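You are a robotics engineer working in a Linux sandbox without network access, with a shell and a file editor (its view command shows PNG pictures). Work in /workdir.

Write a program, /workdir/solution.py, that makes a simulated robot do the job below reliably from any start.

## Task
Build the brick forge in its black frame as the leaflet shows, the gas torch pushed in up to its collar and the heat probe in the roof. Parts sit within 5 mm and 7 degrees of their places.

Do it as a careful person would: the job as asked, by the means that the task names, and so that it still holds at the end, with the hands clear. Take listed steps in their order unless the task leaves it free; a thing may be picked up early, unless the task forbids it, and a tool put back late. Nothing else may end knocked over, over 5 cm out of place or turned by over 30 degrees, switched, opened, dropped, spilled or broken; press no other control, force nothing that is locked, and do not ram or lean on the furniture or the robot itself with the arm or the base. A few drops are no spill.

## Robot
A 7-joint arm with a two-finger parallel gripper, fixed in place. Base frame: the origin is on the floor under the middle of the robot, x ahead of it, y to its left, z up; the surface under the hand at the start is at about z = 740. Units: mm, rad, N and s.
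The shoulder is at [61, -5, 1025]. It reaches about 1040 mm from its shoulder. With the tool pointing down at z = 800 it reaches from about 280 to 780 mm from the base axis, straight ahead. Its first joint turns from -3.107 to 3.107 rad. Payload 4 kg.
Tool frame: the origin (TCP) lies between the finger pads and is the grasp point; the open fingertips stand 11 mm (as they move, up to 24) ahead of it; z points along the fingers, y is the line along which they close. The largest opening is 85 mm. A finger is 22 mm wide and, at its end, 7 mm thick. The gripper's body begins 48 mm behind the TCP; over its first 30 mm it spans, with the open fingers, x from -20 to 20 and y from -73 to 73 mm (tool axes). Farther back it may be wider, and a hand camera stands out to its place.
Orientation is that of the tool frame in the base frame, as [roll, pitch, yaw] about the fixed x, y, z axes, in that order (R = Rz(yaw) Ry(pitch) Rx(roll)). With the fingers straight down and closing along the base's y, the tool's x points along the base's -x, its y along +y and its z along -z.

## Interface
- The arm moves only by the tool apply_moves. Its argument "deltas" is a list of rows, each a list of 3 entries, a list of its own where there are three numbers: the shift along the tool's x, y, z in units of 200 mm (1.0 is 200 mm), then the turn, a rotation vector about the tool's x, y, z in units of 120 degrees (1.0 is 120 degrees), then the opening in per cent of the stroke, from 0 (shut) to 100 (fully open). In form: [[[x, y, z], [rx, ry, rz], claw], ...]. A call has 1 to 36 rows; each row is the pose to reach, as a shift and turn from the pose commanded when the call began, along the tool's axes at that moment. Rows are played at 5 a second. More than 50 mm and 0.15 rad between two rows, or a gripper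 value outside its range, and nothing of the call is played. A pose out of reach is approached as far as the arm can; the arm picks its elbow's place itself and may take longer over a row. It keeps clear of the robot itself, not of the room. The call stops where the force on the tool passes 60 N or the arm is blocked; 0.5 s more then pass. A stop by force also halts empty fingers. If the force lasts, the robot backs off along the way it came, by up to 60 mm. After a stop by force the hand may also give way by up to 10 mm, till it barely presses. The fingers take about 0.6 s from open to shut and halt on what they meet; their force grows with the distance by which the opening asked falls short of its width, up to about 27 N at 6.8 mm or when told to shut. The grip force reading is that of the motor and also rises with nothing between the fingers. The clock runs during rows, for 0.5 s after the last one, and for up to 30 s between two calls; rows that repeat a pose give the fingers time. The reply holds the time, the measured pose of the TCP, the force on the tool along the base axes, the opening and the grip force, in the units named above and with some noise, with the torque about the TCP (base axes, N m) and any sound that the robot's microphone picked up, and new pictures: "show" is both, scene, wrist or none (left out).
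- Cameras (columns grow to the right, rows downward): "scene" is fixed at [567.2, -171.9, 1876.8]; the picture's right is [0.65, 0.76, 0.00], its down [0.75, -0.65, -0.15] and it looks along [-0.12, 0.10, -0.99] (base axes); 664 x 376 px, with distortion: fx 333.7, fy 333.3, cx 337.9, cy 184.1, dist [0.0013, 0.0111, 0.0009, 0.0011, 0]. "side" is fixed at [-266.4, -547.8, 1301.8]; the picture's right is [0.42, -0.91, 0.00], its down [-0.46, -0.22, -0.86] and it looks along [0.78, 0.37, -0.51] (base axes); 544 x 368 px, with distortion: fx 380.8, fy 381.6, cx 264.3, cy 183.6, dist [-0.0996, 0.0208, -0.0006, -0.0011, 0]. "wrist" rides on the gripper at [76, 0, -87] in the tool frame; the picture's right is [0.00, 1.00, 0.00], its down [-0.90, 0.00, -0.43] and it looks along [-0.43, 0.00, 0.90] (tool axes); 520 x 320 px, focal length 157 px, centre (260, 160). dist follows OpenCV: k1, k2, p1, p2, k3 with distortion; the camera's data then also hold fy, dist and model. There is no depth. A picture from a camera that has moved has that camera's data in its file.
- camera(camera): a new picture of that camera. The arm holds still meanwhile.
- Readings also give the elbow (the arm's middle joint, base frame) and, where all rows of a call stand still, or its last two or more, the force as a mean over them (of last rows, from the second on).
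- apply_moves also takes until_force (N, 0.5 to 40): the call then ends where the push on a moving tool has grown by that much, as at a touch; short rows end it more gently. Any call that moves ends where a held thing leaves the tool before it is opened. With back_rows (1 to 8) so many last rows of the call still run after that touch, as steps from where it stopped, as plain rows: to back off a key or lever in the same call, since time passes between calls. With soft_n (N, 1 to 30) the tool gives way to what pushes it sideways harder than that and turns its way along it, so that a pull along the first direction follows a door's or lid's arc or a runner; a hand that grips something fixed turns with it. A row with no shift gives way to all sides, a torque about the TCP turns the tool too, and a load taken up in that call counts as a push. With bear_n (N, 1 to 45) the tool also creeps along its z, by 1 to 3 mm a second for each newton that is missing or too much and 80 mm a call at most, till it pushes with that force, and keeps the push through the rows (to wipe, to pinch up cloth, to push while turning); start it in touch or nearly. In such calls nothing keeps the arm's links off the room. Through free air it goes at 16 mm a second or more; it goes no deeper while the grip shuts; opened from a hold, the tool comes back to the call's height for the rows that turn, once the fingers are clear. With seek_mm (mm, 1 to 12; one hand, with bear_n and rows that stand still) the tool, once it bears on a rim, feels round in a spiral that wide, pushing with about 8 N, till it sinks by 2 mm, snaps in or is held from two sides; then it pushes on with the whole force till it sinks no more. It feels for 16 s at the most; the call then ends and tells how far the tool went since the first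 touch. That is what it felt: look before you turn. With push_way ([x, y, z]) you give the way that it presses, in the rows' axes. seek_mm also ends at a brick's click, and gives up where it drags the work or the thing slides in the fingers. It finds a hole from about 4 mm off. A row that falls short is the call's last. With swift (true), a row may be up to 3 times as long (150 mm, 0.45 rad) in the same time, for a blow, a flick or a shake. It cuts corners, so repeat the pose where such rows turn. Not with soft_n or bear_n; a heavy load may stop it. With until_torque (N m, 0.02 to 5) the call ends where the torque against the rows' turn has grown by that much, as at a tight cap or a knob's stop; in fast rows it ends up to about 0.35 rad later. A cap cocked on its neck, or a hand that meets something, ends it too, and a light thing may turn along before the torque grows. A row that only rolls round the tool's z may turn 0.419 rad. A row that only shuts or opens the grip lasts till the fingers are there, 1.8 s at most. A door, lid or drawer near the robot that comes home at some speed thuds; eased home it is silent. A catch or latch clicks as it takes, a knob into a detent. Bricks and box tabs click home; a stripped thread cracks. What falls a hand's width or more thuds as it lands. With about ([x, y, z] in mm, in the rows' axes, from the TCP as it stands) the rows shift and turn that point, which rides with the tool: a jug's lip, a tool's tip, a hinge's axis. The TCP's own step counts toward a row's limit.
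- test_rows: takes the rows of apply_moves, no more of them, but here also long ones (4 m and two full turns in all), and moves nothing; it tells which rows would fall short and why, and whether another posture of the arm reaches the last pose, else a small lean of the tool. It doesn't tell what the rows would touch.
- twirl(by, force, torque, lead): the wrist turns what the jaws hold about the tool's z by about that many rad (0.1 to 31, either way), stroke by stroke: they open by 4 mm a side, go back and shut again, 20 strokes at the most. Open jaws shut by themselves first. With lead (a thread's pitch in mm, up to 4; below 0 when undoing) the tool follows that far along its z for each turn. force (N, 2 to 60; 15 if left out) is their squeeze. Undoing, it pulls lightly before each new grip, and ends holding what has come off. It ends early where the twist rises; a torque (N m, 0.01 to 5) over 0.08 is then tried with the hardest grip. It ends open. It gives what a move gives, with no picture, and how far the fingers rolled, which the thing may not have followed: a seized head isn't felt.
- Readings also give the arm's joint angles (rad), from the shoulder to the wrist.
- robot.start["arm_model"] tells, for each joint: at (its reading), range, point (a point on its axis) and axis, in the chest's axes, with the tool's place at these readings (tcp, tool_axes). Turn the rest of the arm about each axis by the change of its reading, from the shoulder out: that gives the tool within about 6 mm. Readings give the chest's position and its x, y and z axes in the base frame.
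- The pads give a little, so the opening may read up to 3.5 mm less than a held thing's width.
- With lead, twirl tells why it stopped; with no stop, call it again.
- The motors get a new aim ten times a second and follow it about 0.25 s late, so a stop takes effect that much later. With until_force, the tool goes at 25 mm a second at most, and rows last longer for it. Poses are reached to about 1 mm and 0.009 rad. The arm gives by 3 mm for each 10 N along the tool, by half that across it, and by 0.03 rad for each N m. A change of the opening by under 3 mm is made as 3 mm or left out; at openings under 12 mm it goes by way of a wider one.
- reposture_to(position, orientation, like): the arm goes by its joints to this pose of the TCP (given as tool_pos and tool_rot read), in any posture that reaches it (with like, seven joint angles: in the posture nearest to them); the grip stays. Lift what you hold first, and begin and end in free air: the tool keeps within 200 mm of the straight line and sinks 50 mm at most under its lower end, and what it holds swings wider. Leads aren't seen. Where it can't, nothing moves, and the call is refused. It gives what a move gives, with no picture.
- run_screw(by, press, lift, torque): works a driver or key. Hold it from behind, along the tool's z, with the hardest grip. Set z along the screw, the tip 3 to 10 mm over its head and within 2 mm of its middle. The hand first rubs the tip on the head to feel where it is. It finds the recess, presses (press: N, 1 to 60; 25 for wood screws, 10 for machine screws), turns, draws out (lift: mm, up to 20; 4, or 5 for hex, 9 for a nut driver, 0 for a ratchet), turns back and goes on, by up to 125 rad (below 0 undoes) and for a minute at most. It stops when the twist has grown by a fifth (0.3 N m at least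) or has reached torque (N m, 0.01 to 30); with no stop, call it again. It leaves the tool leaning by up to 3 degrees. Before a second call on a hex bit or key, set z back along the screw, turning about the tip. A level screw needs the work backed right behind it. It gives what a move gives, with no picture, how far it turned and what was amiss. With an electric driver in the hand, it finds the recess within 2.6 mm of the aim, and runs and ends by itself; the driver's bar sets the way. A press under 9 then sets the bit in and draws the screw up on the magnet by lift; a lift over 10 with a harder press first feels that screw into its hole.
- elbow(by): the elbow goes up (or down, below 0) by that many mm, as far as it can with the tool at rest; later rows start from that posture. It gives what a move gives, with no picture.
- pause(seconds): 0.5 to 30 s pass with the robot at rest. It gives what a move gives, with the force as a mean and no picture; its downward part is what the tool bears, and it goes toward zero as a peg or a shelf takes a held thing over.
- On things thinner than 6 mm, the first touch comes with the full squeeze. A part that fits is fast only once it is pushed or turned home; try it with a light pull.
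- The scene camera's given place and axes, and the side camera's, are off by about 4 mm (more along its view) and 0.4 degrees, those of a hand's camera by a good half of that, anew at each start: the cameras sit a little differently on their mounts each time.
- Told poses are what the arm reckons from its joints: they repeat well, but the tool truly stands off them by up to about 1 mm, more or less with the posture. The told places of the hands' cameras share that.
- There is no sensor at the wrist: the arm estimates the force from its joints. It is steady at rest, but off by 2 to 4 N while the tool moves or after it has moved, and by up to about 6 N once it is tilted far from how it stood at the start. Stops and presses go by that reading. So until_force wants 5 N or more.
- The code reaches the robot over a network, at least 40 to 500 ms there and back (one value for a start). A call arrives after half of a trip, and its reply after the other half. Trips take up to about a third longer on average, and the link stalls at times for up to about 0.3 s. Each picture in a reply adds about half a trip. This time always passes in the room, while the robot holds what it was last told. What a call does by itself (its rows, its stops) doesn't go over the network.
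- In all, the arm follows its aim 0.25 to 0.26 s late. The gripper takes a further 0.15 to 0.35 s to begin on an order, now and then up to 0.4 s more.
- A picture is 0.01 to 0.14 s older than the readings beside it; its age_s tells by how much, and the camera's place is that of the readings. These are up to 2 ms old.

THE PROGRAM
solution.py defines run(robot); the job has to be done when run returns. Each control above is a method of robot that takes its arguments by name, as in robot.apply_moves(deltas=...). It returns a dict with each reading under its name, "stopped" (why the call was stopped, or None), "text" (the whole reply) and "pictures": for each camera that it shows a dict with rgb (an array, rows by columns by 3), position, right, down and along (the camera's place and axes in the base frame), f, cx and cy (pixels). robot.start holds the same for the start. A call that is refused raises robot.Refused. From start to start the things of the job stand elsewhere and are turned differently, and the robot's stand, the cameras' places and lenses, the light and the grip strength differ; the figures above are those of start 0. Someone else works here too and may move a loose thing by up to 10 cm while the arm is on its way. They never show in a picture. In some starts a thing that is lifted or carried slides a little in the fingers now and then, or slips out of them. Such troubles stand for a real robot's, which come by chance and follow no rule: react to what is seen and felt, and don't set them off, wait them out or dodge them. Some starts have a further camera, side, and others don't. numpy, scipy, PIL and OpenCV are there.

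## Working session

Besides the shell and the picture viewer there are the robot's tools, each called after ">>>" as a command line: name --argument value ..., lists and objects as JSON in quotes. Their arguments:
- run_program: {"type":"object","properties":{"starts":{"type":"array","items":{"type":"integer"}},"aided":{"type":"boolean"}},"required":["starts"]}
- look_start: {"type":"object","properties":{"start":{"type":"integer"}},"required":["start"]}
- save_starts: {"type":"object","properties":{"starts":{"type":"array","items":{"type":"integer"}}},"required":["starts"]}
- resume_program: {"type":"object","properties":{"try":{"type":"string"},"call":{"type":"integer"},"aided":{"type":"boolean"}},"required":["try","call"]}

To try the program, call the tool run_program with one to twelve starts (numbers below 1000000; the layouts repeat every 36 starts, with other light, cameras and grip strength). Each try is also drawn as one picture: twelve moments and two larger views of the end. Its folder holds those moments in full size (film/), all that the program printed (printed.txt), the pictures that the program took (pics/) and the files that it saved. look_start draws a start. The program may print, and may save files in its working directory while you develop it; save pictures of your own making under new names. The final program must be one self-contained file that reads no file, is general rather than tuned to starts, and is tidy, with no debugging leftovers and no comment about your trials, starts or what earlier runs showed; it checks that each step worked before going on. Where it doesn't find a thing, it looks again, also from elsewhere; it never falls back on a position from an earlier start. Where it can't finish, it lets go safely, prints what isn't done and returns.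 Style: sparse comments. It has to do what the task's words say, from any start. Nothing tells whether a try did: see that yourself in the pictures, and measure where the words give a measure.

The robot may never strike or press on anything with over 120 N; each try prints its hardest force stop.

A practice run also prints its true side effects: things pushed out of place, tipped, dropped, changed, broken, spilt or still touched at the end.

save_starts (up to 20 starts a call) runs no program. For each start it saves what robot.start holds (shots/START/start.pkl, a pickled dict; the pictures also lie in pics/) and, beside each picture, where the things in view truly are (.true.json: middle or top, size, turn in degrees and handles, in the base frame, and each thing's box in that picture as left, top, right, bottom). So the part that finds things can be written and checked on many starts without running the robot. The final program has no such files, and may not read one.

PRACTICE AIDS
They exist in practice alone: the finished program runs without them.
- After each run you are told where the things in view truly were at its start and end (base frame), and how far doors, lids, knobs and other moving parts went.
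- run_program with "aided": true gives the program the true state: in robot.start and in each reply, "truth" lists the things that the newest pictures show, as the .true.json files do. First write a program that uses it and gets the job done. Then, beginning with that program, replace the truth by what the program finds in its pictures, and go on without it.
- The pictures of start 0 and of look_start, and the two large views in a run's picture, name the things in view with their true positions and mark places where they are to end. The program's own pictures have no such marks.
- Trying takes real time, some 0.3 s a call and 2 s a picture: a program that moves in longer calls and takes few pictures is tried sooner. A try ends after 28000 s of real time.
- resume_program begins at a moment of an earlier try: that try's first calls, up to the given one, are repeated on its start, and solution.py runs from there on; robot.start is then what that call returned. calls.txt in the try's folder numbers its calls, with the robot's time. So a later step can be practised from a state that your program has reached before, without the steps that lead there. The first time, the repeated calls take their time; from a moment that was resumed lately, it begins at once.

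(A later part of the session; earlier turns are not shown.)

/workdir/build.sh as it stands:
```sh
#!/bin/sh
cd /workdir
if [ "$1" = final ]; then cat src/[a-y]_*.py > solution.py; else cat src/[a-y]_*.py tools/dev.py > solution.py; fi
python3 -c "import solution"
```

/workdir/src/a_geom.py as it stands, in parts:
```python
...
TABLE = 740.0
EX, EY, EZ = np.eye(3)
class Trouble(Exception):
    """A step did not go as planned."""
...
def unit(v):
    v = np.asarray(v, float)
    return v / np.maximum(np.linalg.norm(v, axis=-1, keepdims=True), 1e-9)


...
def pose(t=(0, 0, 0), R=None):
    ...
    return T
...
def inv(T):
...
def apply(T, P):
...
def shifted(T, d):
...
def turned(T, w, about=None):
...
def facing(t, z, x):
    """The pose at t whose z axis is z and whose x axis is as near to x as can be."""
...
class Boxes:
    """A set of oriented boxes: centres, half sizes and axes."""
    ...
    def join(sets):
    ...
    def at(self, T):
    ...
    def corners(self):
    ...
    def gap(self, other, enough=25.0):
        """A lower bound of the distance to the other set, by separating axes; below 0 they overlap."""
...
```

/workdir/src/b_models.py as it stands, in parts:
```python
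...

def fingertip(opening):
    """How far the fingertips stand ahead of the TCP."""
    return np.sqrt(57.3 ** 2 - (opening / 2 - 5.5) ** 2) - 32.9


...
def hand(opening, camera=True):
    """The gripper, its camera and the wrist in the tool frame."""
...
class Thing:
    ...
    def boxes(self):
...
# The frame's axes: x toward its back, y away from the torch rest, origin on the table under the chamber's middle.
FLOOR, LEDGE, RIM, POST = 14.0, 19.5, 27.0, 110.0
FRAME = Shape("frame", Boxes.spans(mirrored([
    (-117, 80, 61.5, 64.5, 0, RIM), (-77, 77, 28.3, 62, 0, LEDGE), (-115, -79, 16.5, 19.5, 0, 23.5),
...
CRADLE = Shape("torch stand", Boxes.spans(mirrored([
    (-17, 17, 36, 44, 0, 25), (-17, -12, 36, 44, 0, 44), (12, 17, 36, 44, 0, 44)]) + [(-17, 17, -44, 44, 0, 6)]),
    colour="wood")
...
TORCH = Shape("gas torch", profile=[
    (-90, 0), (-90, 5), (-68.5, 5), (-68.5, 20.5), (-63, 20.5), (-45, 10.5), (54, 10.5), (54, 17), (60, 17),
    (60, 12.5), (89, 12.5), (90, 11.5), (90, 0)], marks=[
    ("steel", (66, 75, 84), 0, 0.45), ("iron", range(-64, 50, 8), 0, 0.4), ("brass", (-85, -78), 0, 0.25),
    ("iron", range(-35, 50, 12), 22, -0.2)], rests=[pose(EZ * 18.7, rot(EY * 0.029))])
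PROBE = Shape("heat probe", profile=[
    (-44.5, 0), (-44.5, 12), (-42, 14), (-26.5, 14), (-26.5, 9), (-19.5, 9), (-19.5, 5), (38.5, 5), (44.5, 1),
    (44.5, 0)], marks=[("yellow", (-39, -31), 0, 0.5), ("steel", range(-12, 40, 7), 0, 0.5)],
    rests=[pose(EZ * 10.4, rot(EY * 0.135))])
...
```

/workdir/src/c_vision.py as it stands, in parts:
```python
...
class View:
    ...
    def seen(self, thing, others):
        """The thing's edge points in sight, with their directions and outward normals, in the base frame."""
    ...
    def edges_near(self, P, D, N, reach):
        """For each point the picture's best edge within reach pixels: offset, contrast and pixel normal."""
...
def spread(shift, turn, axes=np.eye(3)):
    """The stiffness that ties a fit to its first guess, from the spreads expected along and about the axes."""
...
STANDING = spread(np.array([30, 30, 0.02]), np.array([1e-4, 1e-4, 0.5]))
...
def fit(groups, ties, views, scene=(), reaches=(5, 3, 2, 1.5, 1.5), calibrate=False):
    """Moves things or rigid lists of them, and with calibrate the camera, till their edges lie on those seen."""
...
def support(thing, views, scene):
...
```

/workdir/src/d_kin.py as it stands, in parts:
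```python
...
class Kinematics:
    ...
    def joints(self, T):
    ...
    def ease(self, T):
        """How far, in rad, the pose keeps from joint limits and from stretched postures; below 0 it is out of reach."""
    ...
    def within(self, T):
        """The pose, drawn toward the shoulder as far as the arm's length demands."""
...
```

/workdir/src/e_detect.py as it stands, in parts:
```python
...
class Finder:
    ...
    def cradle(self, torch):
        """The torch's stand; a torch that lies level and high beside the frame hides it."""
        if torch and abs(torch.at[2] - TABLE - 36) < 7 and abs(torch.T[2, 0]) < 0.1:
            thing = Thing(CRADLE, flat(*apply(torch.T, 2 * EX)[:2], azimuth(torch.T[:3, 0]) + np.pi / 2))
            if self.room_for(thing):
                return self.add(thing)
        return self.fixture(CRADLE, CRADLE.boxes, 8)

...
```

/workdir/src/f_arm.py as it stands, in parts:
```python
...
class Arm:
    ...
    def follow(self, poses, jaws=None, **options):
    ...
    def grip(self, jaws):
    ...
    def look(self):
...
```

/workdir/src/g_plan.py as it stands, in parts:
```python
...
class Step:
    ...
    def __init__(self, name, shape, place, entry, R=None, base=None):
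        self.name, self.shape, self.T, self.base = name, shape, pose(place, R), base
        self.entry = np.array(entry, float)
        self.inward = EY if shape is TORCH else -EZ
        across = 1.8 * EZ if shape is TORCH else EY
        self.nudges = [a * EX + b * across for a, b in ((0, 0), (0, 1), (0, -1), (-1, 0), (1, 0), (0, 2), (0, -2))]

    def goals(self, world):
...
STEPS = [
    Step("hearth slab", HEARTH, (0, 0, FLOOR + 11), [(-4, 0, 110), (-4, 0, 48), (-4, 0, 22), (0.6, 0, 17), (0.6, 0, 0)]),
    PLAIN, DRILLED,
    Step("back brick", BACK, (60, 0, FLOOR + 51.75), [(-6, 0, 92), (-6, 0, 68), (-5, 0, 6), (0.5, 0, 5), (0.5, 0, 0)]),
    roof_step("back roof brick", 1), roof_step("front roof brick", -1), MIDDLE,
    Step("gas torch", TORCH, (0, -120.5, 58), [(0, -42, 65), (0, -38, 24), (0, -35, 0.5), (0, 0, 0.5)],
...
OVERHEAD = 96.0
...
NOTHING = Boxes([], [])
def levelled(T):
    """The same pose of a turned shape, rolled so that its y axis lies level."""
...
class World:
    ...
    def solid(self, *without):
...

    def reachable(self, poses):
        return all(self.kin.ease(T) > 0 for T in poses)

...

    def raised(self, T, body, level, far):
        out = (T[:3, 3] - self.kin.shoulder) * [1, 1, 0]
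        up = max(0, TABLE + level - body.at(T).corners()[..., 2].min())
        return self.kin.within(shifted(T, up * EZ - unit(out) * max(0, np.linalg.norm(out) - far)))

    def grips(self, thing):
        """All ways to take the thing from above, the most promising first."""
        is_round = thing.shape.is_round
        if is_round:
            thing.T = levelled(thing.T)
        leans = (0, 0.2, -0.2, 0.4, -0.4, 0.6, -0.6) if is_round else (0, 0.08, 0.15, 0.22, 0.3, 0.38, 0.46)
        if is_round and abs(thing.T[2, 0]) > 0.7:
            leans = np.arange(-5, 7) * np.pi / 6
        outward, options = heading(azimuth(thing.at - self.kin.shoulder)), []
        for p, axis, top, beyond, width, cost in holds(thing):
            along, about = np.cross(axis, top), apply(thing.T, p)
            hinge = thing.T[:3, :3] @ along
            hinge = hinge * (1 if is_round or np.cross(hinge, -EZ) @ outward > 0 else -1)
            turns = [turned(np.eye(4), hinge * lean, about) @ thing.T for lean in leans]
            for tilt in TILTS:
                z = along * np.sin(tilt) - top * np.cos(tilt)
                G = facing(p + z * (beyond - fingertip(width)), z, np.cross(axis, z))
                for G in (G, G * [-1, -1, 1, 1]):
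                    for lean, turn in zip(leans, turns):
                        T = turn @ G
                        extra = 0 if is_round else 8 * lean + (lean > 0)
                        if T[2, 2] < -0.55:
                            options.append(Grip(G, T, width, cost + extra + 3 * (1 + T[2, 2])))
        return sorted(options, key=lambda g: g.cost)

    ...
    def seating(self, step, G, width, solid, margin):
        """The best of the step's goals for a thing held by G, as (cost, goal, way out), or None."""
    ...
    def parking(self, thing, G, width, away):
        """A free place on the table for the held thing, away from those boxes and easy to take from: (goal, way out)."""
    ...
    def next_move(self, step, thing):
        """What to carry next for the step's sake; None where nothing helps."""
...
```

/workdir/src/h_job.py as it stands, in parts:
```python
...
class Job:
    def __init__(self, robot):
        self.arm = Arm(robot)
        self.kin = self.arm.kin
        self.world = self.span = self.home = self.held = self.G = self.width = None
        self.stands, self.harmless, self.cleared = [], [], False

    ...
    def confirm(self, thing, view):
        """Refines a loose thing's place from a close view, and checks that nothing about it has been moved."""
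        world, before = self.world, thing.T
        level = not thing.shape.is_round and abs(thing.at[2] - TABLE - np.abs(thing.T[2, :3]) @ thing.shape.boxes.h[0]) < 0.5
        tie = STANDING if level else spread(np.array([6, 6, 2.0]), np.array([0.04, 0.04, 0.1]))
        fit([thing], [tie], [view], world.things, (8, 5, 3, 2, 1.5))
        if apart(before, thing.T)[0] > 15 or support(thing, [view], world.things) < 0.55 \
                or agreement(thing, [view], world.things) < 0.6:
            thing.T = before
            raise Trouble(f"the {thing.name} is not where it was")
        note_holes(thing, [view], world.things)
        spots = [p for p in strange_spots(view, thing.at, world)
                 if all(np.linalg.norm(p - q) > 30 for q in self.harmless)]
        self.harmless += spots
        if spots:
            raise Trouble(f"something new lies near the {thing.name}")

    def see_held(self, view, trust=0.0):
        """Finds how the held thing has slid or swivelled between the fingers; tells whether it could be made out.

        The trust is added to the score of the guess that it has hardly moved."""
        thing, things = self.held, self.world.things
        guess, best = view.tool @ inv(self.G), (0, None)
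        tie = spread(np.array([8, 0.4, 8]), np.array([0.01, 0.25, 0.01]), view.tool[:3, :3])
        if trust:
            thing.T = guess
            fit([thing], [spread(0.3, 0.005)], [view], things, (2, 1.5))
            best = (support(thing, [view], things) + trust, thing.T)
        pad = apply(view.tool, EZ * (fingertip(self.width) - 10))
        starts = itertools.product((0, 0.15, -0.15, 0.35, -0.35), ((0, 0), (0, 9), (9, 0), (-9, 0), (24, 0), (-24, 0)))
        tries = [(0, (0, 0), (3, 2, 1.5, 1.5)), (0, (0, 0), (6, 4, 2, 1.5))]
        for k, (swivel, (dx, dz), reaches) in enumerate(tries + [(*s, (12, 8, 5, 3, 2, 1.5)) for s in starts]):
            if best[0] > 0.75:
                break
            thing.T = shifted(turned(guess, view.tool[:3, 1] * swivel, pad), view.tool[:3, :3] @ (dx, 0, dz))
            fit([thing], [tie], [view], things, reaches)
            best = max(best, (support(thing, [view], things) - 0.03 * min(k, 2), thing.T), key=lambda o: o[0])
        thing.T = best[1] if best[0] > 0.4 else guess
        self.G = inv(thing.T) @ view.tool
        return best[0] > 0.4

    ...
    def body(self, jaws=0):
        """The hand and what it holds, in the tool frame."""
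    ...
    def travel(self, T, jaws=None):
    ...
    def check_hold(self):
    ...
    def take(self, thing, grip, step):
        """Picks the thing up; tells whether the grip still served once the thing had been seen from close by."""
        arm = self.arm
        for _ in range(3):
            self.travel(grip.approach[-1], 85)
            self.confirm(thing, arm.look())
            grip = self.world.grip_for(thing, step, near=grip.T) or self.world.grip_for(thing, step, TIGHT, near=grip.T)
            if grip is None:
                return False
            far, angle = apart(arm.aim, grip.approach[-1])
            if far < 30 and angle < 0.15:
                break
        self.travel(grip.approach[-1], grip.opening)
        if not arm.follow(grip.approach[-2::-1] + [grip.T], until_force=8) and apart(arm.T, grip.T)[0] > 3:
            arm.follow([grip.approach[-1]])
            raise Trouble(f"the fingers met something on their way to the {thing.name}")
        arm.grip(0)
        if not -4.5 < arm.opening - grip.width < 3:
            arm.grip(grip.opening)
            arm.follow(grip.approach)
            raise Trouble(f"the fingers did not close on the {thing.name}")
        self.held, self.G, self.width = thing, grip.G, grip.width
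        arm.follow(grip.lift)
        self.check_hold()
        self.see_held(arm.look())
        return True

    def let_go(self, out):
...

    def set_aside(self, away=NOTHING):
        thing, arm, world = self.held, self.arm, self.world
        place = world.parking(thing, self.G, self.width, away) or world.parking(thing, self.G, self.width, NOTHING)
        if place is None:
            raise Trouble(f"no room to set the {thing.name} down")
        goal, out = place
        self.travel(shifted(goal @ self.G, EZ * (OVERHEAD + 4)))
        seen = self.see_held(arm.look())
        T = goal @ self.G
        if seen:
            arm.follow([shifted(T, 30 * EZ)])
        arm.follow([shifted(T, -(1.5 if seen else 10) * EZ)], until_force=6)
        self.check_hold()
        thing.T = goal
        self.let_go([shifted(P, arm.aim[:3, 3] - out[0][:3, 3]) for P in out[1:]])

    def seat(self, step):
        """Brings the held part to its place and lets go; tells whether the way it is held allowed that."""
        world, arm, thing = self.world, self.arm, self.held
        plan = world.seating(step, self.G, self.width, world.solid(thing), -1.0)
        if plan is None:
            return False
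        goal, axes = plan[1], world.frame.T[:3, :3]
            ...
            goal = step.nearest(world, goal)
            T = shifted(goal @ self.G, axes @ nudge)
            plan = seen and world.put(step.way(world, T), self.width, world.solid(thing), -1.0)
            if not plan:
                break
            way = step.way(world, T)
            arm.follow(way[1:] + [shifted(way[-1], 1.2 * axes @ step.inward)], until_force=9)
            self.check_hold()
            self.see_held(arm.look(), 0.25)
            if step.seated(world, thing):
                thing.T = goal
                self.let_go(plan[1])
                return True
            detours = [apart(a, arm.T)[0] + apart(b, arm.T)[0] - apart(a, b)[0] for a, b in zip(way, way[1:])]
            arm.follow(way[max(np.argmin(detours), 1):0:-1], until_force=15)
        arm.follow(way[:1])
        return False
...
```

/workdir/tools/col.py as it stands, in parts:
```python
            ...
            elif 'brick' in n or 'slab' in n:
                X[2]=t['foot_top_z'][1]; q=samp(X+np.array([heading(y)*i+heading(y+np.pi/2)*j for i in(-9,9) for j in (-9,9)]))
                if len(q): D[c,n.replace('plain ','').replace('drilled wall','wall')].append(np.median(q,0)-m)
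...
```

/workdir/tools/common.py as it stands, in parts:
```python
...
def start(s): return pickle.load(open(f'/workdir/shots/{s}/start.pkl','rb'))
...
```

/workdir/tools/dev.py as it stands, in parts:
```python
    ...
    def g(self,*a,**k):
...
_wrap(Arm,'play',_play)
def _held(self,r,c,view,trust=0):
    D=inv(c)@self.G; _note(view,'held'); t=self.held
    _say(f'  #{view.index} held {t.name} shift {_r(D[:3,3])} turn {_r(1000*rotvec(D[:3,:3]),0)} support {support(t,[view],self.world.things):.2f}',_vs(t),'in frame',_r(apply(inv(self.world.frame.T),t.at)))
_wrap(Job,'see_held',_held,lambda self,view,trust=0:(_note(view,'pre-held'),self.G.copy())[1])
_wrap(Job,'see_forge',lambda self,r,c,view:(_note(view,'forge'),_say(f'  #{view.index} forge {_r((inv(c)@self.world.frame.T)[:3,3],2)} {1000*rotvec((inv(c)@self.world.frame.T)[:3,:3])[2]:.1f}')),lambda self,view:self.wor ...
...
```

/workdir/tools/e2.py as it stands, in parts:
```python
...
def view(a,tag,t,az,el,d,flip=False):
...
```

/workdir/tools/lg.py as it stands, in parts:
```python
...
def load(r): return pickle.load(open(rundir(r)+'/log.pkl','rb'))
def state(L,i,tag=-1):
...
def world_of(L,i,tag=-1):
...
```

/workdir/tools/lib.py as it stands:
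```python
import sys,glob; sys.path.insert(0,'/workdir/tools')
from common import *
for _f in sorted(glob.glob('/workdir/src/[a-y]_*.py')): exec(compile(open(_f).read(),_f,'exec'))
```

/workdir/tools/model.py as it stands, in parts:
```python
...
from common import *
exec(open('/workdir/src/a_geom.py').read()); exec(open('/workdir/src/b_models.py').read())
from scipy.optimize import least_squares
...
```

```bash
cd /workdir/tools && cat > tc.py <<'EOF'
from lg import *
rows=[]
for r in ('012_start0','014_start4','015_start4','015_start5','015_start0','015_start6'):
    L=load(r)
    for i,p in enumerate(L):
        if not any(n['tag']=='held' for n in p['notes']) or not p['truth']: continue
        v,things,n=state(L,i,'held'); t=things[n['held']]
        if t.shape is not TORCH: continue
        tr=[x for x in p['truth'] if 'torch' in x['name']]
        if not tr or t.at[2]<815: continue
        tr=tr[0]; lo,hi=tr['foot_top_z']
        # tail cone (r 20.5 at x=-66) gives the pitch
        pitch=np.arcsin(np.clip((tr['centre'][2]-(lo+hi)/2)/66,-1,1))
        over=(inv(n['G'])[:3,0]@EX)>0
        x=t.T[:3,0]; h=unit(x*[1,1,0]); x2=h*np.cos(pitch)+EZ*np.sin(pitch)
        fitp=np.arcsin(x[2])
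        T=facing(t.at*[1,1,0]+EZ*tr['centre'][2],np.cross(x2,np.cross(EZ,x2)),x2)
        nz=(apply(t.T,EX*85)-apply(T,EX*85))[2]
        tw=Thing(TORCH,T); fit([tw],[spread(np.array([3,3,.01]),np.array([1e-4,1e-4,.03]))],[v],[q for q in things if q is not t],(3,2,1.5))
        P,D,N=v.seen(tw,Boxes.join(q.boxes for q in things if q is not t)); off,c,ac=v.edges_near(P,D,N,2.5)
        loc=apply(inv(tw.T),P); side=np.abs(D@tw.T[:3,0])>0.8; mm=np.linalg.norm(P-v.T[:3,3],axis=1)/157*np.abs(unit(P-v.T[:3,3])@v.T[:3,2])
        f=lambda a,b:(lambda m:np.mean((off*mm)[m]) if m.sum()>3 else np.nan)(side&(loc[:,0]>a)&(loc[:,0]<b)&(c>0.05))
        print(r,i,'nozzle' if over else 'tail  ',f'dz {t.at[2]-tr["centre"][2]:5.1f} pitch fit {fitp*1000:4.0f} true {pitch*1000:4.0f} nozzle dz {nz:5.1f} | r nozzle {f(61,89):5.2f} collar {f(54,60):5.2f} tube {f(-45,54):5.2f} cone {f(-63,-45):5.2f} bell {f(-69,-63):5.2f} dxy',(tw.at-tr['centre'])[:2].round(1))
EOF
python3 tc.py
```

```text
012_start0 50 tail   dz   2.0 pitch fit  -62 true   -8 nozzle dz  -2.6 | r nozzle -0.34 collar   nan tube  0.06 cone   nan bell   nan dxy [-0.1 -1. ]
012_start0 51 tail   dz   0.2 pitch fit   25 true    8 nozzle dz   1.7 | r nozzle  1.10 collar   nan tube  0.05 cone   nan bell   nan dxy [0.2 0.5]
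014_start4 44 nozzle dz  -4.0 pitch fit  -54 true    0 nozzle dz  -8.6 | r nozzle -0.59 collar   nan tube  0.02 cone   nan bell   nan dxy [0.9 1.3]
014_start4 45 nozzle dz  -3.3 pitch fit   10 true   -8 nozzle dz  -1.8 | r nozzle  0.06 collar -0.04 tube -0.03 cone   nan bell   nan dxy [-0.8  0.3]
014_start4 47 nozzle dz  -4.3 pitch fit  -20 true    0 nozzle dz  -6.0 | r nozzle -0.48 collar -0.49 tube -0.12 cone   nan bell   nan dxy [0.3 0.9]
014_start4 58 tail   dz  -0.1 pitch fit  -45 true    8 nozzle dz  -4.6 | r nozzle -0.72 collar   nan tube -0.02 cone   nan bell   nan dxy [ 1.2 -0.1]
014_start4 59 tail   dz  -0.4 pitch fit   68 true    0 nozzle dz   5.4 | r nozzle  0.92 collar   nan tube -0.03 cone  0.65 bell   nan dxy [-0.   0.8]
014_start4 61 tail   dz   1.5 pitch fit  -53 true    0 nozzle dz  -3.1 | r nozzle -0.31 collar   nan tube  0.26 cone   nan bell   nan dxy [0.1 1.3]
014_start4 63 tail   dz   2.0 pitch fit  -78 true    0 nozzle dz  -4.6 | r nozzle -0.67 collar   nan tube  0.30 cone   nan bell   nan dxy [-0.4  1.2]
014_start4 65 tail   dz   1.7 pitch fit  -35 true   -8 nozzle dz  -0.6 | r nozzle  0.63 collar   nan tube  0.30 cone   nan bell   nan dxy [-0.4  0.2]
014_start4 67 tail   dz   2.2 pitch fit  -73 true    0 nozzle dz  -4.0 | r nozzle -0.59 collar   nan tube  0.39 cone   nan bell   nan dxy [-0.6  0.9]
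014_start4 69 tail   dz   1.0 pitch fit   18 true    0 nozzle dz   2.6 | r nozzle  0.67 collar   nan tube  0.11 cone   nan bell   nan dxy [-0.4  0.2]
014_start4 71 tail   dz   0.9 pitch fit  -30 true    8 nozzle dz  -2.3 | r nozzle -0.22 collar   nan tube  0.25 cone   nan bell   nan dxy [-0.5  0.6]
014_start4 73 tail   dz  -0.3 pitch fit   -4 true    0 nozzle dz  -0.6 | r nozzle  0.09 collar   nan tube -0.04 cone   nan bell   nan dxy [0.4 0.8]
014_start4 75 tail   dz  -0.7 pitch fit  -34 true    8 nozzle dz  -4.3 | r nozzle -0.96 collar   nan tube  0.00 cone   nan bell   nan dxy [-0.1  1.9]
014_start4 76 tail   dz  -0.2 pitch fit    2 true    8 nozzle dz  -0.7 | r nozzle  0.17 collar   nan tube  0.10 cone   nan bell   nan dxy [0.4 0.6]
014_start4 78 tail   dz   0.2 pitch fit  -16 true   -8 nozzle dz  -0.5 | r nozzle  0.16 collar   nan tube  0.13 cone   nan bell   nan dxy [-0.3  0.4]
014_start4 80 tail   dz   0.5 pitch fit  104 true    0 nozzle dz   9.3 | r nozzle  2.21 collar   nan tube -0.04 cone -0.09 bell   nan dxy [0.4 0.6]
015_start4 62 nozzle dz  -1.5 pitch fit  -89 true   -8 nozzle dz  -8.4 | r nozzle -0.55 collar -0.85 tube  0.04 cone   nan bell   nan dxy [1.1 1.1]
015_start4 63 nozzle dz  -3.7 pitch fit   41 true    0 nozzle dz  -0.2 | r nozzle  0.25 collar  0.04 tube -0.18 cone   nan bell   nan dxy [-0.9 -0.2]
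015_start5 55 tail   dz  -0.5 pitch fit  -17 true    0 nozzle dz  -1.9 | r nozzle  0.32 collar   nan tube -0.12 cone  0.27 bell   nan dxy [0.9 2.9]
015_start5 56 tail   dz  -0.3 pitch fit  -15 true    8 nozzle dz  -2.2 | r nozzle  0.03 collar   nan tube -0.22 cone  1.39 bell   nan dxy [0.1 0.5]
015_start5 58 tail   dz  -1.3 pitch fit  -33 true    8 nozzle dz  -4.7 | r nozzle -0.75 collar   nan tube -0.05 cone   nan bell   nan dxy [-0.1  1.2]
015_start5 59 tail   dz  -0.3 pitch fit    0 true    0 nozzle dz  -0.2 | r nozzle  0.25 collar   nan tube  0.13 cone   nan bell   nan dxy [0.4 1.1]
015_start0 65 tail   dz   0.4 pitch fit  -47 true    8 nozzle dz  -4.3 | r nozzle -0.93 collar   nan tube  0.06 cone   nan bell   nan dxy [-0.4 -0.5]
015_start0 66 tail   dz   0.8 pitch fit   14 true   -8 nozzle dz   2.6 | r nozzle  0.44 collar   nan tube  0.23 cone   nan bell   nan dxy [ 1.1 -0.5]
015_start6 44 tail   dz   0.3 pitch fit   -6 true   -8 nozzle dz   0.5 | r nozzle  0.18 collar   nan tube -0.08 cone  0.52 bell   nan dxy [-0.1  0.5]
015_start6 45 tail   dz  -0.3 pitch fit  -36 true    0 nozzle dz  -3.3 | r nozzle -0.47 collar   nan tube  0.01 cone  0.90 bell   nan dxy [-0.1 -0.1]
015_start6 47 nozzle dz  -0.1 pitch fit  -33 true   -8 nozzle dz  -2.2 | r nozzle -0.27 collar -0.15 tube  0.01 cone   nan bell   nan dxy [-0.1  0.1]
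015_start6 48 nozzle dz  -2.0 pitch fit  -25 true    8 nozzle dz  -4.8 | r nozzle  0.05 collar  0.03 tube -0.04 cone   nan bell   nan dxy [ 0.4 -0.2]
015_start6 50 nozzle dz  -2.8 pitch fit   44 true    0 nozzle dz   1.0 | r nozzle  0.37 collar  0.22 tube -0.29 cone   nan bell   nan dxy [ 0.6 -0.9]
015_start6 52 nozzle dz  -1.4 pitch fit   16 true   -8 nozzle dz   0.6 | r nozzle  0.19 collar  0.02 tube -0.18 cone   nan bell   nan dxy [-0.3  0.5]
015_start6 54 nozzle dz  -2.6 pitch fit   10 true    8 nozzle dz  -2.4 | r nozzle -0.11 collar -0.21 tube -0.20 cone   nan bell   nan dxy [-0.6  0.8]
```

```bash
cd /workdir && cat > tools/ed.py <<'EOF'
import re,os
os.chdir('/workdir')
def sub(path, old, new, count=1):
    s=open(path).read()
    assert old in s, (path, old[:70])
    open(path,'w').write(s.replace(old,new,count))
def method(path,name,new):
    s=open(path).read()
    m=re.search(r'    def %s\(self.*?(?=\n    def |\n    @|\n    # ---|\n\n\S|\Z)'%name,s,re.S)
    assert m,name
    open(path,'w').write(s[:m.start()]+new.strip('\n')+'\n'+s[m.end():])
def function(path,name,new):
    s=open(path).read()
    m=re.search(r'^def %s\(.*?(?=\n\n\S|\Z)'%name,s,re.S|re.M)
    assert m,name
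    open(path,'w').write(s[:m.start()]+new.strip('\n')+'\n'+s[m.end():])
A,B,C,D,E,F,G,H=('src/'+x for x in ('a_geom.py','b_models.py','c_vision.py','d_kin.py','e_detect.py','f_arm.py','g_plan.py','h_job.py'))
EOF
python3 - <<'EOF'
import sys; sys.path.insert(0,'/workdir/tools')
from ed import *
function(C,'spread','''
def spread(shift, turn, axes=np.eye(3), lever=(0, 0, 0)):
    """The stiffness that ties a fit to its first guess, from the spreads expected along and about the axes.

    The lever leads from the thing's middle to the point whose shift is meant."""
    A = np.kron(np.eye(2), axes.T)
    A[:3, 3:] = axes.T @ np.cross(np.eye(3), lever).T
    return A.T @ np.diag(np.r_[np.broadcast_to(shift, 3), np.broadcast_to(turn, 3)] ** -2.0) @ A
''')
method(G,'raised','''
    def raised(self, T, body, level, far):
        """The pose with the body lifted to that level; where the wrist cannot follow, the whole arm swings up."""
        out = (T[:3, 3] - self.kin.shoulder) * [1, 1, 0]
        up = max(0, TABLE + level - body.at(T).corners()[..., 2].min())
        lifted = self.kin.within(shifted(T, up * EZ - unit(out) * max(0, np.linalg.norm(out) - far)))
        if self.kin.ease(lifted) > -0.06:
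            return lifted
        return turned(T, np.cross(out, EZ) * up / (out @ out), self.kin.shoulder)
''')
sub(G,'''                for G in (G, G * [-1, -1, 1, 1]):
                    for lean, turn in zip(leans, turns):
                        T = turn @ G
                        extra = 0 if is_round else 8 * lean + (lean > 0)
''','''                for G in (G, G * [-1, -1, 1, 1]):
                    end_on = unit(about_eye(G, p))[0] < -0.9
                    for lean, turn in zip(leans, turns):
                        T = turn @ G
                        extra = 2.5 * end_on if is_round else 8 * lean + (lean > 0)
'''.replace("unit(about_eye(G, p))[0] < -0.9","unit(apply(G, EYE) - p)[0] < -0.92"))
sub(B,'''def fingertip(opening):''','''EYE = (76, 0, -87)


def fingertip(opening):''')
sub(G,'''    def reachable(self, poses):''','''    def bed(self, thing):
        """Sets a thing that lies nearly at rest exactly on the table; tells whether it does."""
        T = levelled(thing.T) if thing.shape.is_round else thing.T
        play = 3.5 if thing.boxes.gap(self.solid(thing)) > 1 else 0.5
        for rest in thing.shape.rests:
            up = T[:3, :3] @ rest[2, :3]
            if np.linalg.norm(up - EZ) < 0.025 * play and abs(T[2, 3] - TABLE - rest[2, 3]) < play:
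                thing.T = shifted(turned(T, np.cross(up, EZ)), (TABLE + rest[2, 3] - T[2, 3]) * EZ)
                return True
        return False

    def reachable(self, poses):''')
sub(H,'''        world, before = self.world, thing.T
        level = not thing.shape.is_round and abs(thing.at[2] - TABLE - np.abs(thing.T[2, :3]) @ thing.shape.boxes.h[0]) < 0.5
        tie = STANDING if level else spread(np.array([6, 6, 2.0]), np.array([0.04, 0.04, 0.1]))
''','''        world, before = self.world, thing.T
        tie = STANDING if world.bed(thing) else spread((6, 6, 0.7), (0.02, 0.02, 0.1))
''')
method(H,'see_held','''
    def see_held(self, view, trust=0.04, swivel=0.04):
        """Finds how the held thing has slid or swivelled between the fingers; tells whether it could be made out.

        The trust is added to the score of the guess that it has not slid."""
        thing, things, axes = self.held, self.world.things, view.tool[:3, :3]
        thing.T = guess = view.tool @ inv(self.G)
        pad = apply(view.tool, EZ * (fingertip(self.width) - 10))
        fit([thing], [spread(0.4, (0.005, swivel, 0.005), axes, pad - thing.at)], [view], things, (3, 2, 1.5, 1.5))
        best = (support(thing, [view], things) + trust, thing.T)
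        tie = spread((6, 0.4, 6), (0.01, 0.2, 0.01), axes, pad - thing.at)
        slides = [0 * EZ, -9 * EZ, -18 * EZ] + [d * axes[:, 0] for d in (9, -9, 24, -24)]
        tries = [(0, -3 * EZ, (3, 2, 1.5, 1.5)), (0, 0 * EZ, (6, 4, 2, 1.5))]
        tries += [(a, d, (12, 8, 5, 3, 2, 1.5)) for a in (0, 0.15, -0.15, 0.35, -0.35) for d in slides]
        for k, (angle, slide, reaches) in enumerate(tries):
            if best[0] > 0.75 and (k or trust > 0.1):
                break
            thing.T = shifted(turned(guess, axes[:, 1] * angle, pad), axes @ (slide @ axes * [1, 0, 1]))
            fit([thing], [tie], [view], things, reaches)
            best = max(best, (support(thing, [view], things) - 0.03 * min(k, 2), thing.T), key=lambda o: o[0])
        thing.T = best[1] if best[0] > 0.45 else guess
        self.G = inv(thing.T) @ view.tool
        return best[0] > 0.45
''')
sub(H,"self.see_held(arm.look(), 0.25)","self.see_held(arm.look(), 0.25, 0.005)")
sub(H,'''        self.held, self.G, self.width = thing, grip.G, grip.width
''','''        self.held, self.grip, self.width = thing, grip, grip.width
        self.G = grip.G @ pose(apply(inv(grip.T), arm.T[:3, 3]) * [1, 0, 1])
''')
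sub(H,"self.held = self.G = self.width = None","self.held = self.grip = self.G = self.width = None")
method(H,'set_aside','''
    def set_aside(self, away=NOTHING):
        """Sets the held thing on the table. One that has swivelled too far is swivelled back by its touch."""
        thing, arm, world = self.held, self.arm, self.world
        for G, avoid in itertools.product((self.G, self.grip.G), (away, NOTHING)):
            place = world.parking(thing, G, self.width, avoid)
            if place:
                break
        else:
            raise Trouble(f"no room to set the {thing.name} down")
        goal, out = place
        upright = G is self.G
        self.travel(world.raised(goal @ G, self.body(), OVERHEAD + 4, 900))
        seen = self.see_held(arm.look())
        T = goal @ (self.G if upright else G)
        if seen and upright:
            arm.follow([shifted(T, 30 * EZ)])
        arm.follow([shifted(T, -(1.5 if seen else 10) * EZ)], until_force=6)
        self.check_hold()
        thing.T = goal
        self.let_go([shifted(P, arm.aim[:3, 3] - out[0][:3, 3]) for P in out[1:]])
''')
sub(G,'''        self.nudges = [a * EX + b * across for a, b in ((0, 0), (0, 1), (0, -1), (-1, 0), (1, 0), (0, 2), (0, -2))]''',
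'''        self.nudges = [a * EX + b * across for a, b in ((0, 0), (0, -1), (0, 1), (-1, 0), (1, 0), (0, -2), (0, 2))]''')
sub(G,"across = 1.8 * EZ if shape is TORCH else EY","across = 1.6 * EZ if shape is TORCH else EY")
sub('tools/dev.py',"def _held(self,r,c,view,trust=0):","def _held(self,r,c,view,*a):")
sub('tools/dev.py',"lambda self,view,trust=0:","lambda self,view,*a:")
EOF
sed -i 's/spread(np.array(\[\([^]]*\)\]), np.array(\[\([^]]*\)\]))/spread((\1), (\2))/' src/*.py; grep -n "spread(" src/*.py | cut -c1-170; ./build.sh; grep -n "def let_go" -A5 src/h_job.py
```

```text
src/c_vision.py:143:def spread(shift, turn, axes=np.eye(3), lever=(0, 0, 0)):
src/c_vision.py:152:STANDING = spread((30, 30, 0.02), (1e-4, 1e-4, 0.5))
src/c_vision.py:153:FREE = spread(15.0, 0.2)
src/c_vision.py:154:MOUNT = spread(2.5, 0.005)
src/e_detect.py:112:        self.settle(thing, spread((4, 4, 0.02), (1e-4, 1e-4, 0.05)))
src/e_detect.py:225:        tries = [(score, self.settle(thing, spread(5.0, 0.1)), thing)
src/e_detect.py:287:    fit([twin], [spread(1.0, 0.01)], views, others, (2, 1.5))
src/h_job.py:181:        tie = STANDING if world.bed(thing) else spread((6, 6, 0.7), (0.02, 0.02, 0.1))
src/h_job.py:201:        fit([thing], [spread(0.4, (0.005, swivel, 0.005), axes, pad - thing.at)], [view], things, (3, 2, 1.5, 1.5))
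src/h_job.py:203:        tie = spread((6, 0.4, 6), (0.01, 0.2, 0.01), axes, pad - thing.at)
src/h_job.py:219:        tie = spread((0.25, 0.25, 0.1), (1e-4, 1e-4, 0.002))
src/h_job.py:335:        fit([thing], [spread((2, 2, 0.5), (0.01, 0.01, 0.03))], [view], world.things, (4, 3, 2, 1.5))
274:    def let_go(self, out):
275-        self.held = None
276-        self.arm.grip(self.width + RELEASE)
277-        self.arm.follow(out)
278-
279-    def set_aside(self, away=NOTHING):
```

```bash
cd /workdir/tools && head -20 sv.py | cut -c1-150; cat > h2.py <<'EOF'
from lg import *
import collections
res=collections.defaultdict(list)
for r in sys.argv[1:]:
    L=load(r); G=None; last=None
    for i,p in enumerate(L):
        tags=[n['tag'] for n in p['notes']]
        if 'pre-held' not in tags: G=None; continue
        w,v,t,n=world_of(L,i,'pre-held')
        if t not in w.things: w.loose.append(t)
        j=Job.__new__(Job); j.world=w; j.held=t; j.width=n['width']; j.G=n['G'] if G is None else G
        old=[x for x in p['notes'] if x['tag']=='held'][0]; To=v.tool@inv(old['G'])
        inplace=any(s.shape is t.shape and np.linalg.norm(s.goals(w)[0][:3,3]-To[:3,3])<9 for s in STEPS)
        ok=Job.see_held(j,v,*((0.25,0.005) if inplace else ())); G=j.G
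        tr=[x for x in p['truth'] if t.name in x['name']]
        if not tr: continue
        tr=min(tr,key=lambda x:np.linalg.norm(t.at-x['centre'])); e=t.at-tr['centre']; eo=To[:3,3]-tr['centre']
        res[t.name].append((*np.abs(e),*np.abs(eo)))
        if np.abs(e).max()>2.2 or not ok: print(r,i,t.name,ok,inplace,'new',e.round(1),'old',eo.round(1),f'{support(t,[v],w.things):.2f}')
for k,x in res.items(): print(k,len(x),np.mean(x,0).round(2))
EOF
python3 h2.py 014_start4 014_start5 015_start4 015_start5 015_start0 015_start6 2>&1 | tail -60
```

```text
from lib import *
import sys
def survey(s):
    f=sorted(glob.glob(f'/workdir/runs/*_start{s}/survey.pkl'))[-1]
    return pickle.load(open(f,'rb'))
SH={'hearth slab':HEARTH,'plain wall brick':WALL,'drilled wall brick':WALL,'back brick':BACK,'roof brick':ROOF,'door brick':DOOR,'drilled roof brick':
def true_things(tr):
    out=[]
    for t in tr:
        if t['name'] in SH:
            c=t['centre']; th=Thing(SH[t['name']],pose(c,rot(EZ*np.radians(t['yaw']+90)))); th.tname=t['name']; out.append(th)
    return out
def views(s):
    cam=Camera(); V=[View(p,cam,p['tool'],min(85,p['opening'])) for p in survey(s)]
    a,r=np.meshgrid(np.linspace(-2,2,140),np.linspace(350,800,40))
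    cam.learn_table(V,np.stack([r*np.cos(a),r*np.sin(a),740+0*r],-1))
    return V
HAVE=sorted({int(f.split('start')[1].split('/')[0]) for f in glob.glob('/workdir/runs/*/survey.pkl')})
def overlay(v,things,z=1.5,col=(255,0,0)):
    im=cv2.resize(np.uint8(v.rgb),None,fx=z,fy=z,interpolation=cv2.INTER_CUBIC)
015_start4 72 heat probe True False new [ 2.4 -6.4 -2.2] old [ 2.3 -6.3 -2.2] 0.86
015_start4 73 heat probe True False new [ 2.7 -5.9 -1.7] old [ 2.6 -5.7 -1.7] 0.86
015_start4 74 heat probe True False new [ 2.7 -6.4 -1.7] old [ 2.6 -6.4 -1.8] 0.86
015_start4 75 heat probe True False new [ 1.9 -5.9 -1.8] old [ 1.8 -5.9 -2. ] 0.86
015_start4 76 heat probe True False new [ 2.8 -5.7 -1.6] old [ 2.7 -5.8 -1.8] 0.86
015_start4 77 heat probe True False new [ 2.7 -6.4 -2. ] old [ 2.6 -6.4 -2.2] 0.86
015_start4 78 heat probe True False new [ 2.5 -6.9 -1.8] old [ 2.4 -6.9 -2. ] 0.86
015_start4 79 heat probe True False new [ 3.1 -6.5 -2.1] old [ 2.9 -6.4 -2.3] 0.86
015_start4 80 heat probe True False new [ 3.5 -6.9 -1.9] old [ 3.5 -7.3 -2. ] 0.86
015_start4 81 heat probe True False new [ 3.1 -6.9 -2.4] old [ 3.1 -7.1 -2.5] 0.85
015_start4 82 heat probe True False new [ 2.7 -7.  -1.9] old [ 2.7 -7.3 -2. ] 0.85
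015_start4 83 heat probe True False new [ 2.6 -6.7 -2.5] old [ 2.6 -7.  -2.6] 0.85
015_start4 84 heat probe True False new [ 2.2 -6.8 -2.6] old [ 2.2 -6.8 -2.7] 0.85
015_start4 85 heat probe True False new [ 3.2 -7.5 -2.7] old [ 3.2 -7.5 -2.8] 0.85
015_start5 55 gas torch True False new [ 0.9  0.1 -2.9] old [ 0.8  2.4 -0.5] 0.70
015_start5 56 gas torch True False new [ 0.8  0.  -3.2] old [ 0.3  0.3 -0.3] 0.71
015_start5 64 heat probe True False new [ 2.7 -0.3 -1.6] old [ 2.7 -0.4 -1.6] 0.88
015_start5 66 heat probe True False new [14.3 -1.3 -0.4] old [ 11.1  -1.  -10.5] 0.84
015_start5 67 heat probe True False new [  0.4  -4.3 -14.4] old [ 0.1  6.1 -5.1] 0.73
015_start5 68 heat probe True False new [  0.6  -2.7 -14.2] old [ 0.3  7.1 -4.7] 0.71
015_start5 69 heat probe True False new [  0.7  -2.8 -14.4] old [ 0.3  7.1 -3.3] 0.77
015_start5 70 heat probe True False new [ 1.1 -3.7 -3.1] old [ 0.6  7.1 -2.9] 0.86
015_start5 71 heat probe True False new [ 0.4 -3.6 -3.4] old [ 0.2  7.4 -2.9] 0.83
015_start5 72 heat probe True False new [ 0.3 -3.1 -3.4] old [ 0.1  7.6 -3. ] 0.83
015_start5 73 heat probe True False new [ 0.9 -4.  -3.2] old [ 0.6  7.  -2.7] 0.86
015_start5 74 heat probe True False new [ 0.3 -3.4 -3.1] old [-0.1  7.6 -2.7] 0.86
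015_start5 75 heat probe True False new [ 1.  -3.6 -3.3] old [ 0.7  7.5 -3.1] 0.86
015_start5 76 heat probe True False new [ 0.5 -3.3 -2.9] old [ 0.2  7.7 -2.8] 0.86
015_start5 77 heat probe True False new [ 1.2 -3.9 -2.7] old [ 1.   7.2 -2.8] 0.86
015_start5 78 heat probe True False new [ 0.8 -2.8 -2.8] old [ 0.6  8.2 -2.9] 0.86
015_start5 79 heat probe True False new [ 0.2 -2.8 -3.1] old [ 0.   8.1 -3.7] 0.86
015_start5 80 heat probe True False new [ 0.7 -3.1 -2.9] old [ 0.5  7.6 -3.5] 0.86
015_start6 48 gas torch True False new [ 0.4 -0.1 -3.1] old [ 0.7 -0.4 -2. ] 0.83
015_start6 49 gas torch True False new [-0.  -0.2 -3. ] old [ 0.6 -0.8 -1.2] 0.91
015_start6 50 gas torch True False new [ 0.2 -0.5 -3.6] old [ 0.4 -0.6 -2.8] 0.89
015_start6 51 gas torch True False new [-0.5  0.3 -3.9] old [-0.3  0.1 -3.1] 0.86
015_start6 52 gas torch True False new [-0.2  0.5 -2.9] old [-0.4  0.7 -1.4] 0.92
015_start6 53 gas torch True False new [-0.7  0.6 -3.1] old [-0.8  0.8 -1.7] 0.88
015_start6 54 gas torch True False new [-0.4  0.7 -3.5] old [-0.4  0.7 -2.6] 0.89
015_start6 55 gas torch True True new [-0.5  0.2 -3.2] old [-0.4  0.3 -2.3] 0.50
015_start6 63 heat probe True False new [ 6.5  0.8 -1.6] old [ 6.3  0.7 -1.5] 0.86
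015_start6 64 heat probe True False new [ 6.5  0.6 -2.4] old [ 6.2  0.5 -2.2] 0.86
015_start6 65 heat probe True False new [ 7.4  0.8 -1.6] old [ 7.1  0.6 -1.5] 0.86
015_start6 66 heat probe True False new [ 7.3  0.2 -1.9] old [ 7.5  0.1 -2. ] 0.86
015_start6 67 heat probe True False new [ 7.3  0.6 -2.2] old [ 7.2  0.5 -2.3] 0.86
015_start6 68 heat probe True False new [ 6.7  0.2 -2. ] old [ 6.5 -0.  -2. ] 0.86
015_start6 69 heat probe True False new [ 8.6  1.1 -2.3] old [ 8.1  0.9 -2.4] 0.86
015_start6 70 heat probe True False new [ 8.6  0.4 -2.5] old [ 8.6  0.3 -2.5] 0.86
015_start6 71 heat probe True False new [ 9.6  0.4 -2.6] old [ 9.   0.2 -2.8] 0.86
015_start6 72 heat probe True False new [10.3  0.3 -2.8] old [ 9.9  0.  -2.8] 0.86
015_start6 73 heat probe True False new [10.1  0.8 -2.1] old [10.   0.6 -2. ] 0.86
015_start6 74 heat probe True False new [10.2  0.1 -2.8] old [10.1 -0.1 -2.9] 0.86
015_start6 75 heat probe True False new [10.4  0.8 -2.4] old [10.3  0.5 -2.5] 0.84
hearth slab 28 [0.45 0.46 1.02 0.57 0.37 0.95]
wall brick 38 [0.58 0.31 0.67 0.57 0.28 0.82]
back brick 30 [0.32 0.28 0.36 0.34 0.5  0.41]
roof brick 30 [0.37 0.38 0.44 0.33 0.39 0.26]
drilled roof brick 15 [0.33 0.31 0.3  0.35 0.3  0.35]
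gas torch 49 [0.43 0.68 1.51 0.46 0.91 1.79]
heat probe 54 [3.47 2.89 2.8  3.47 3.96 2.82]
```

```bash
cd /workdir/tools && grep -h "confirm gas torch" ../runs/01[1-5]*/dev.txt | cut -c1-150; python3 - <<'EOF'
import json,glob
for f in sorted(glob.glob('/workdir/shots/*/pics/*scene.true.json'),key=lambda f:int(f.split('/')[3])):
    d=json.load(open(f)); d=d['things'] if isinstance(d,dict) else d
    print(f.split('/')[3],[(t['name'][:3],t['centre'][2],t['tilt']) for t in d if 'torch' in t['name'] or 'probe' in t['name']],end='; ')
EOF
```

```text
  #49 confirm gas torch [389.0,-312.8,760.7] moved [-0.6,-0.1,0.2] support 0.84 colour 0.92 vs truth [0.0,-0.8,1.7] tilt 2
  #43 confirm gas torch [477.4,-91.6,759.2] moved [0.3,0.3,-1.0] support 0.91 colour 0.95 vs truth [0.4,0.4,-1.8] tilt 4
  #57 confirm gas torch [467.3,296.7,760.0] moved [0.2,-0.1,0.2] support 0.84 colour 0.91 vs truth [1.3,0.7,1.0] tilt 2
  #74 confirm gas torch [375.9,-369.9,759.0] moved [0.9,-0.9,0.3] support 0.83 colour 0.88 vs truth [-0.1,1.1,0.0] tilt 2
  #64 confirm gas torch [389.1,-312.7,760.0] moved [0.0,-0.3,1.4] support 0.85 colour 0.91 vs truth [0.1,-0.7,1.0] tilt 2
  #61 confirm gas torch [477.2,-92.0,759.3] moved [0.4,-0.0,-0.8] support 0.92 colour 0.94 vs truth [0.2,0.0,-1.7] tilt 4
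  #54 confirm gas torch [445.5,-213.8,774.6] moved [0.2,0.7,-0.7] support 0.82 colour 0.91 vs truth [0.5,1.2,-1.4] tilt 0
  #57 confirm gas torch [376.5,-356.8,758.2] moved [1.5,0.2,-0.5] support 0.78 colour 0.91 vs truth [0.5,1.2,-0.8] tilt 2
  #43 confirm gas torch [677.9,92.8,775.5] moved [-0.9,0.5,-0.9] support 0.88 colour 0.89 vs truth [-1.1,0.8,-0.5] tilt 0
  #46 confirm gas torch [629.3,-31.9,757.4] moved [0.7,0.4,-1.3] support 0.93 colour 0.91 vs truth [-0.7,0.1,-1.6] tilt 2
0 [('gas', 759.0, 2), ('hea', 750.0, 82)]; 1 [('gas', 776.0, 0), ('hea', 750.0, 82)]; 2 [('gas', 776.0, 0), ('hea', 750.0, 82)]; 3 [('gas', 759.0, 2), ('hea', 750.0, 83)]; 4 [('gas', 761.0, 4), ('hea', 750.0, 82)]; 5 [('gas', 776.0, 0), ('hea', 750.0, 82)]; 6 [('gas', 776.0, 0), ('hea', 750.0, 82)]; 7 [('gas', 759.0, 2), ('hea', 750.0, 82)]; 8 [('gas', 759.0, 2), ('hea', 750.0, 82)]; 9 [('gas', 759.0, 2), ('hea', 750.0, 82)]; 10 [('gas', 759.0, 2), ('hea', 754.0, 77)]; 11 [('gas', 759.0, 2), ('hea', 750.0, 82)]; 12 [('gas', 759.0, 2), ('hea', 767.0, 87)]; 13 [('gas', 759.0, 23), ('hea', 750.0, 82)]; 14 [('gas', 778.0, 3), ('hea', 750.0, 82)]; 15 [('gas', 777.0, 0), ('hea', 750.0, 82)]; 16 [('gas', 776.0, 0), ('hea', 750.0, 82)]; 17 [('gas', 776.0, 0), ('hea', 750.0, 82)]; 18 [('gas', 776.0, 0), ('hea', 750.0, 82)]; 19 [('gas', 759.0, 2), ('hea', 753.0, 78)]; 20 [('gas', 759.0, 2), ('hea', 750.0, 82)]; 21 [('gas', 759.0, 2), ('hea', 750.0, 82)]; 22 [('gas', 759.0, 2), ('hea', 750.0, 82)]; 23 [('gas', 776.0, 0), ('hea', 750.0, 82)]; 24 [('gas', 778.0, 3), ('hea', 750.0, 82)]; 25 [('gas', 759.0, 2), ('hea', 750.0, 82)]; 26 [('gas', 759.0, 2), ('hea', 750.0, 82)]; 27 [('gas', 776.0, 0), ('hea', 753.0, 78)]; 28 [('gas', 759.0, 2), ('hea', 750.0, 82)]; 29 [('gas', 776.0, 0), ('hea', 750.0, 82)]; 30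 [('gas', 759.0, 2), ('hea', 750.0, 82)]; 31 [('gas', 759.0, 2), ('hea', 771.0, 95)]; 32 [('gas', 759.0, 2), ('hea', 750.0, 82)]; 33 [('gas', 759.0, 1), ('hea', 750.0, 82)]; 34 [('gas', 763.0, 6), ('hea', 750.0, 82)]; 35 [('gas', 759.0, 2), ('hea', 750.0, 82)]; 
```

```bash
cd /workdir && python3 - <<'EOF'
import sys; sys.path.insert(0,'/workdir/tools')
from ed import *
method(G,'bed','''
    def bed(self, thing):
        """Sets a thing that lies nearly at rest exactly on the table or in its stand; tells whether it does."""
        T = levelled(thing.T) if thing.shape.is_round else thing.T
        stands = [t for t in self.fixed if t.shape is CRADLE and np.hypot(*(t.at - thing.at)[:2]) < 15]
        play = 3.5 if thing.boxes.gap(self.solid(thing, *stands)) > 1 else 0.5
        for rest in [pose(CRADLED * EZ)] if stands else thing.shape.rests:
            up = T[:3, :3] @ rest[2, :3]
            if np.linalg.norm(up - EZ) < 0.025 * play and abs(T[2, 3] - TABLE - rest[2, 3]) < play:
                thing.T = shifted(turned(T, np.cross(up, EZ)), (TABLE + rest[2, 3] - T[2, 3]) * EZ)
                return True
        return False
''')
sub(B,"FLOOR, LEDGE, RIM, POST = 14.0, 19.5, 27.0, 110.0","FLOOR, LEDGE, RIM, POST = 14.0, 19.5, 27.0, 110.0\nCRADLED = 36.0")
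sub(E,"abs(torch.at[2] - TABLE - 36) < 7","abs(torch.at[2] - TABLE - CRADLED) < 7")
EOF
./build.sh; cd tools; cat > p1.py <<'EOF'
from lg import *
import time
for r,i in (('015_start4',66),('015_start4',70),('015_start5',62),('015_start5',65),('015_start0',69),('015_start6',57),('015_start6',60)):
    L=load(r); w,v,_,n=world_of(L,i,'pre-confirm'); t=[t for t in w.loose if t.shape is PROBE][0]
    t0=time.time(); b=w.bed(t); m=w.next_move(STEPS[8],t); g=m.grip
    print(r,i,b,m.step and m.step.name,round(g.cost,2),g.G[:3,3].round(),'x',g.G[:3,0].round(2),'z',g.T[:3,2].round(2),round(time.time()-t0,1))
    if m.step:
        s=w.seating(m.step,g.G,28,w.solid(t),-1); T=s[1]@g.G; print('    put',round(s[0],2),T[:3,2].round(2),w.kin.joints(T).round(2),hand(28).at(T).gap(w.solid(t)))
EOF
python3 p1.py
```

```text
015_start4 66 True heat probe 1.06 [-47.  -0.  16.] x [ 0.8  -0.    0.61] z [ 0.47 -0.21 -0.85] 0.6
    put 1.84 [-0.   -0.8  -0.61] [0.61 0.86 0.   1.38 0.71 1.55 0.7 ] 4.570772712509154
015_start4 70 True heat probe 0.76 [-46.  -0.  14.] x [ 0.8  -0.    0.61] z [ 0.49 -0.06 -0.87] 0.7
    put 2.08 [-0.   -0.8  -0.61] [0.6  0.86 0.   1.38 0.71 1.55 0.7 ] 3.356597971196315
015_start5 62 True None 0.0 [-37.  -0.  15.] x [-0.99  0.   -0.12] z [ 0.01 -0.01 -1.  ] 0.7
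015_start5 65 True heat probe 1.01 [-47.  -0.  16.] x [ 0.8  -0.    0.61] z [ 0.49 -0.04 -0.87] 0.7
    put 1.87 [-0.    0.8  -0.61] [-0.35  0.66  0.    1.85 -0.91  1.24 -0.62] 4.394480317565758
015_start0 69 True heat probe 1.06 [-47.  -0.  16.] x [ 0.8  -0.    0.61] z [-0.52  0.04 -0.85] 0.7
    put 1.88 [ 0.74  0.3  -0.61] [-0.85  0.58  0.    2.05 -1.48  0.86 -0.66] 4.331653351254062
015_start6 57 True None 0.0 [-37.  -0.  15.] x [ 0.99 -0.    0.12] z [-0.01 -0.01 -1.  ] 0.8
015_start6 60 True heat probe 0.76 [-46.  -0.  14.] x [ 0.8  -0.    0.61] z [ 0.44  0.23 -0.87] 0.7
    put 2.1 [ 0.56 -0.57 -0.61] [1.17 0.88 0.   1.34 0.84 1.44 0.84] 3.2943656487103112
```

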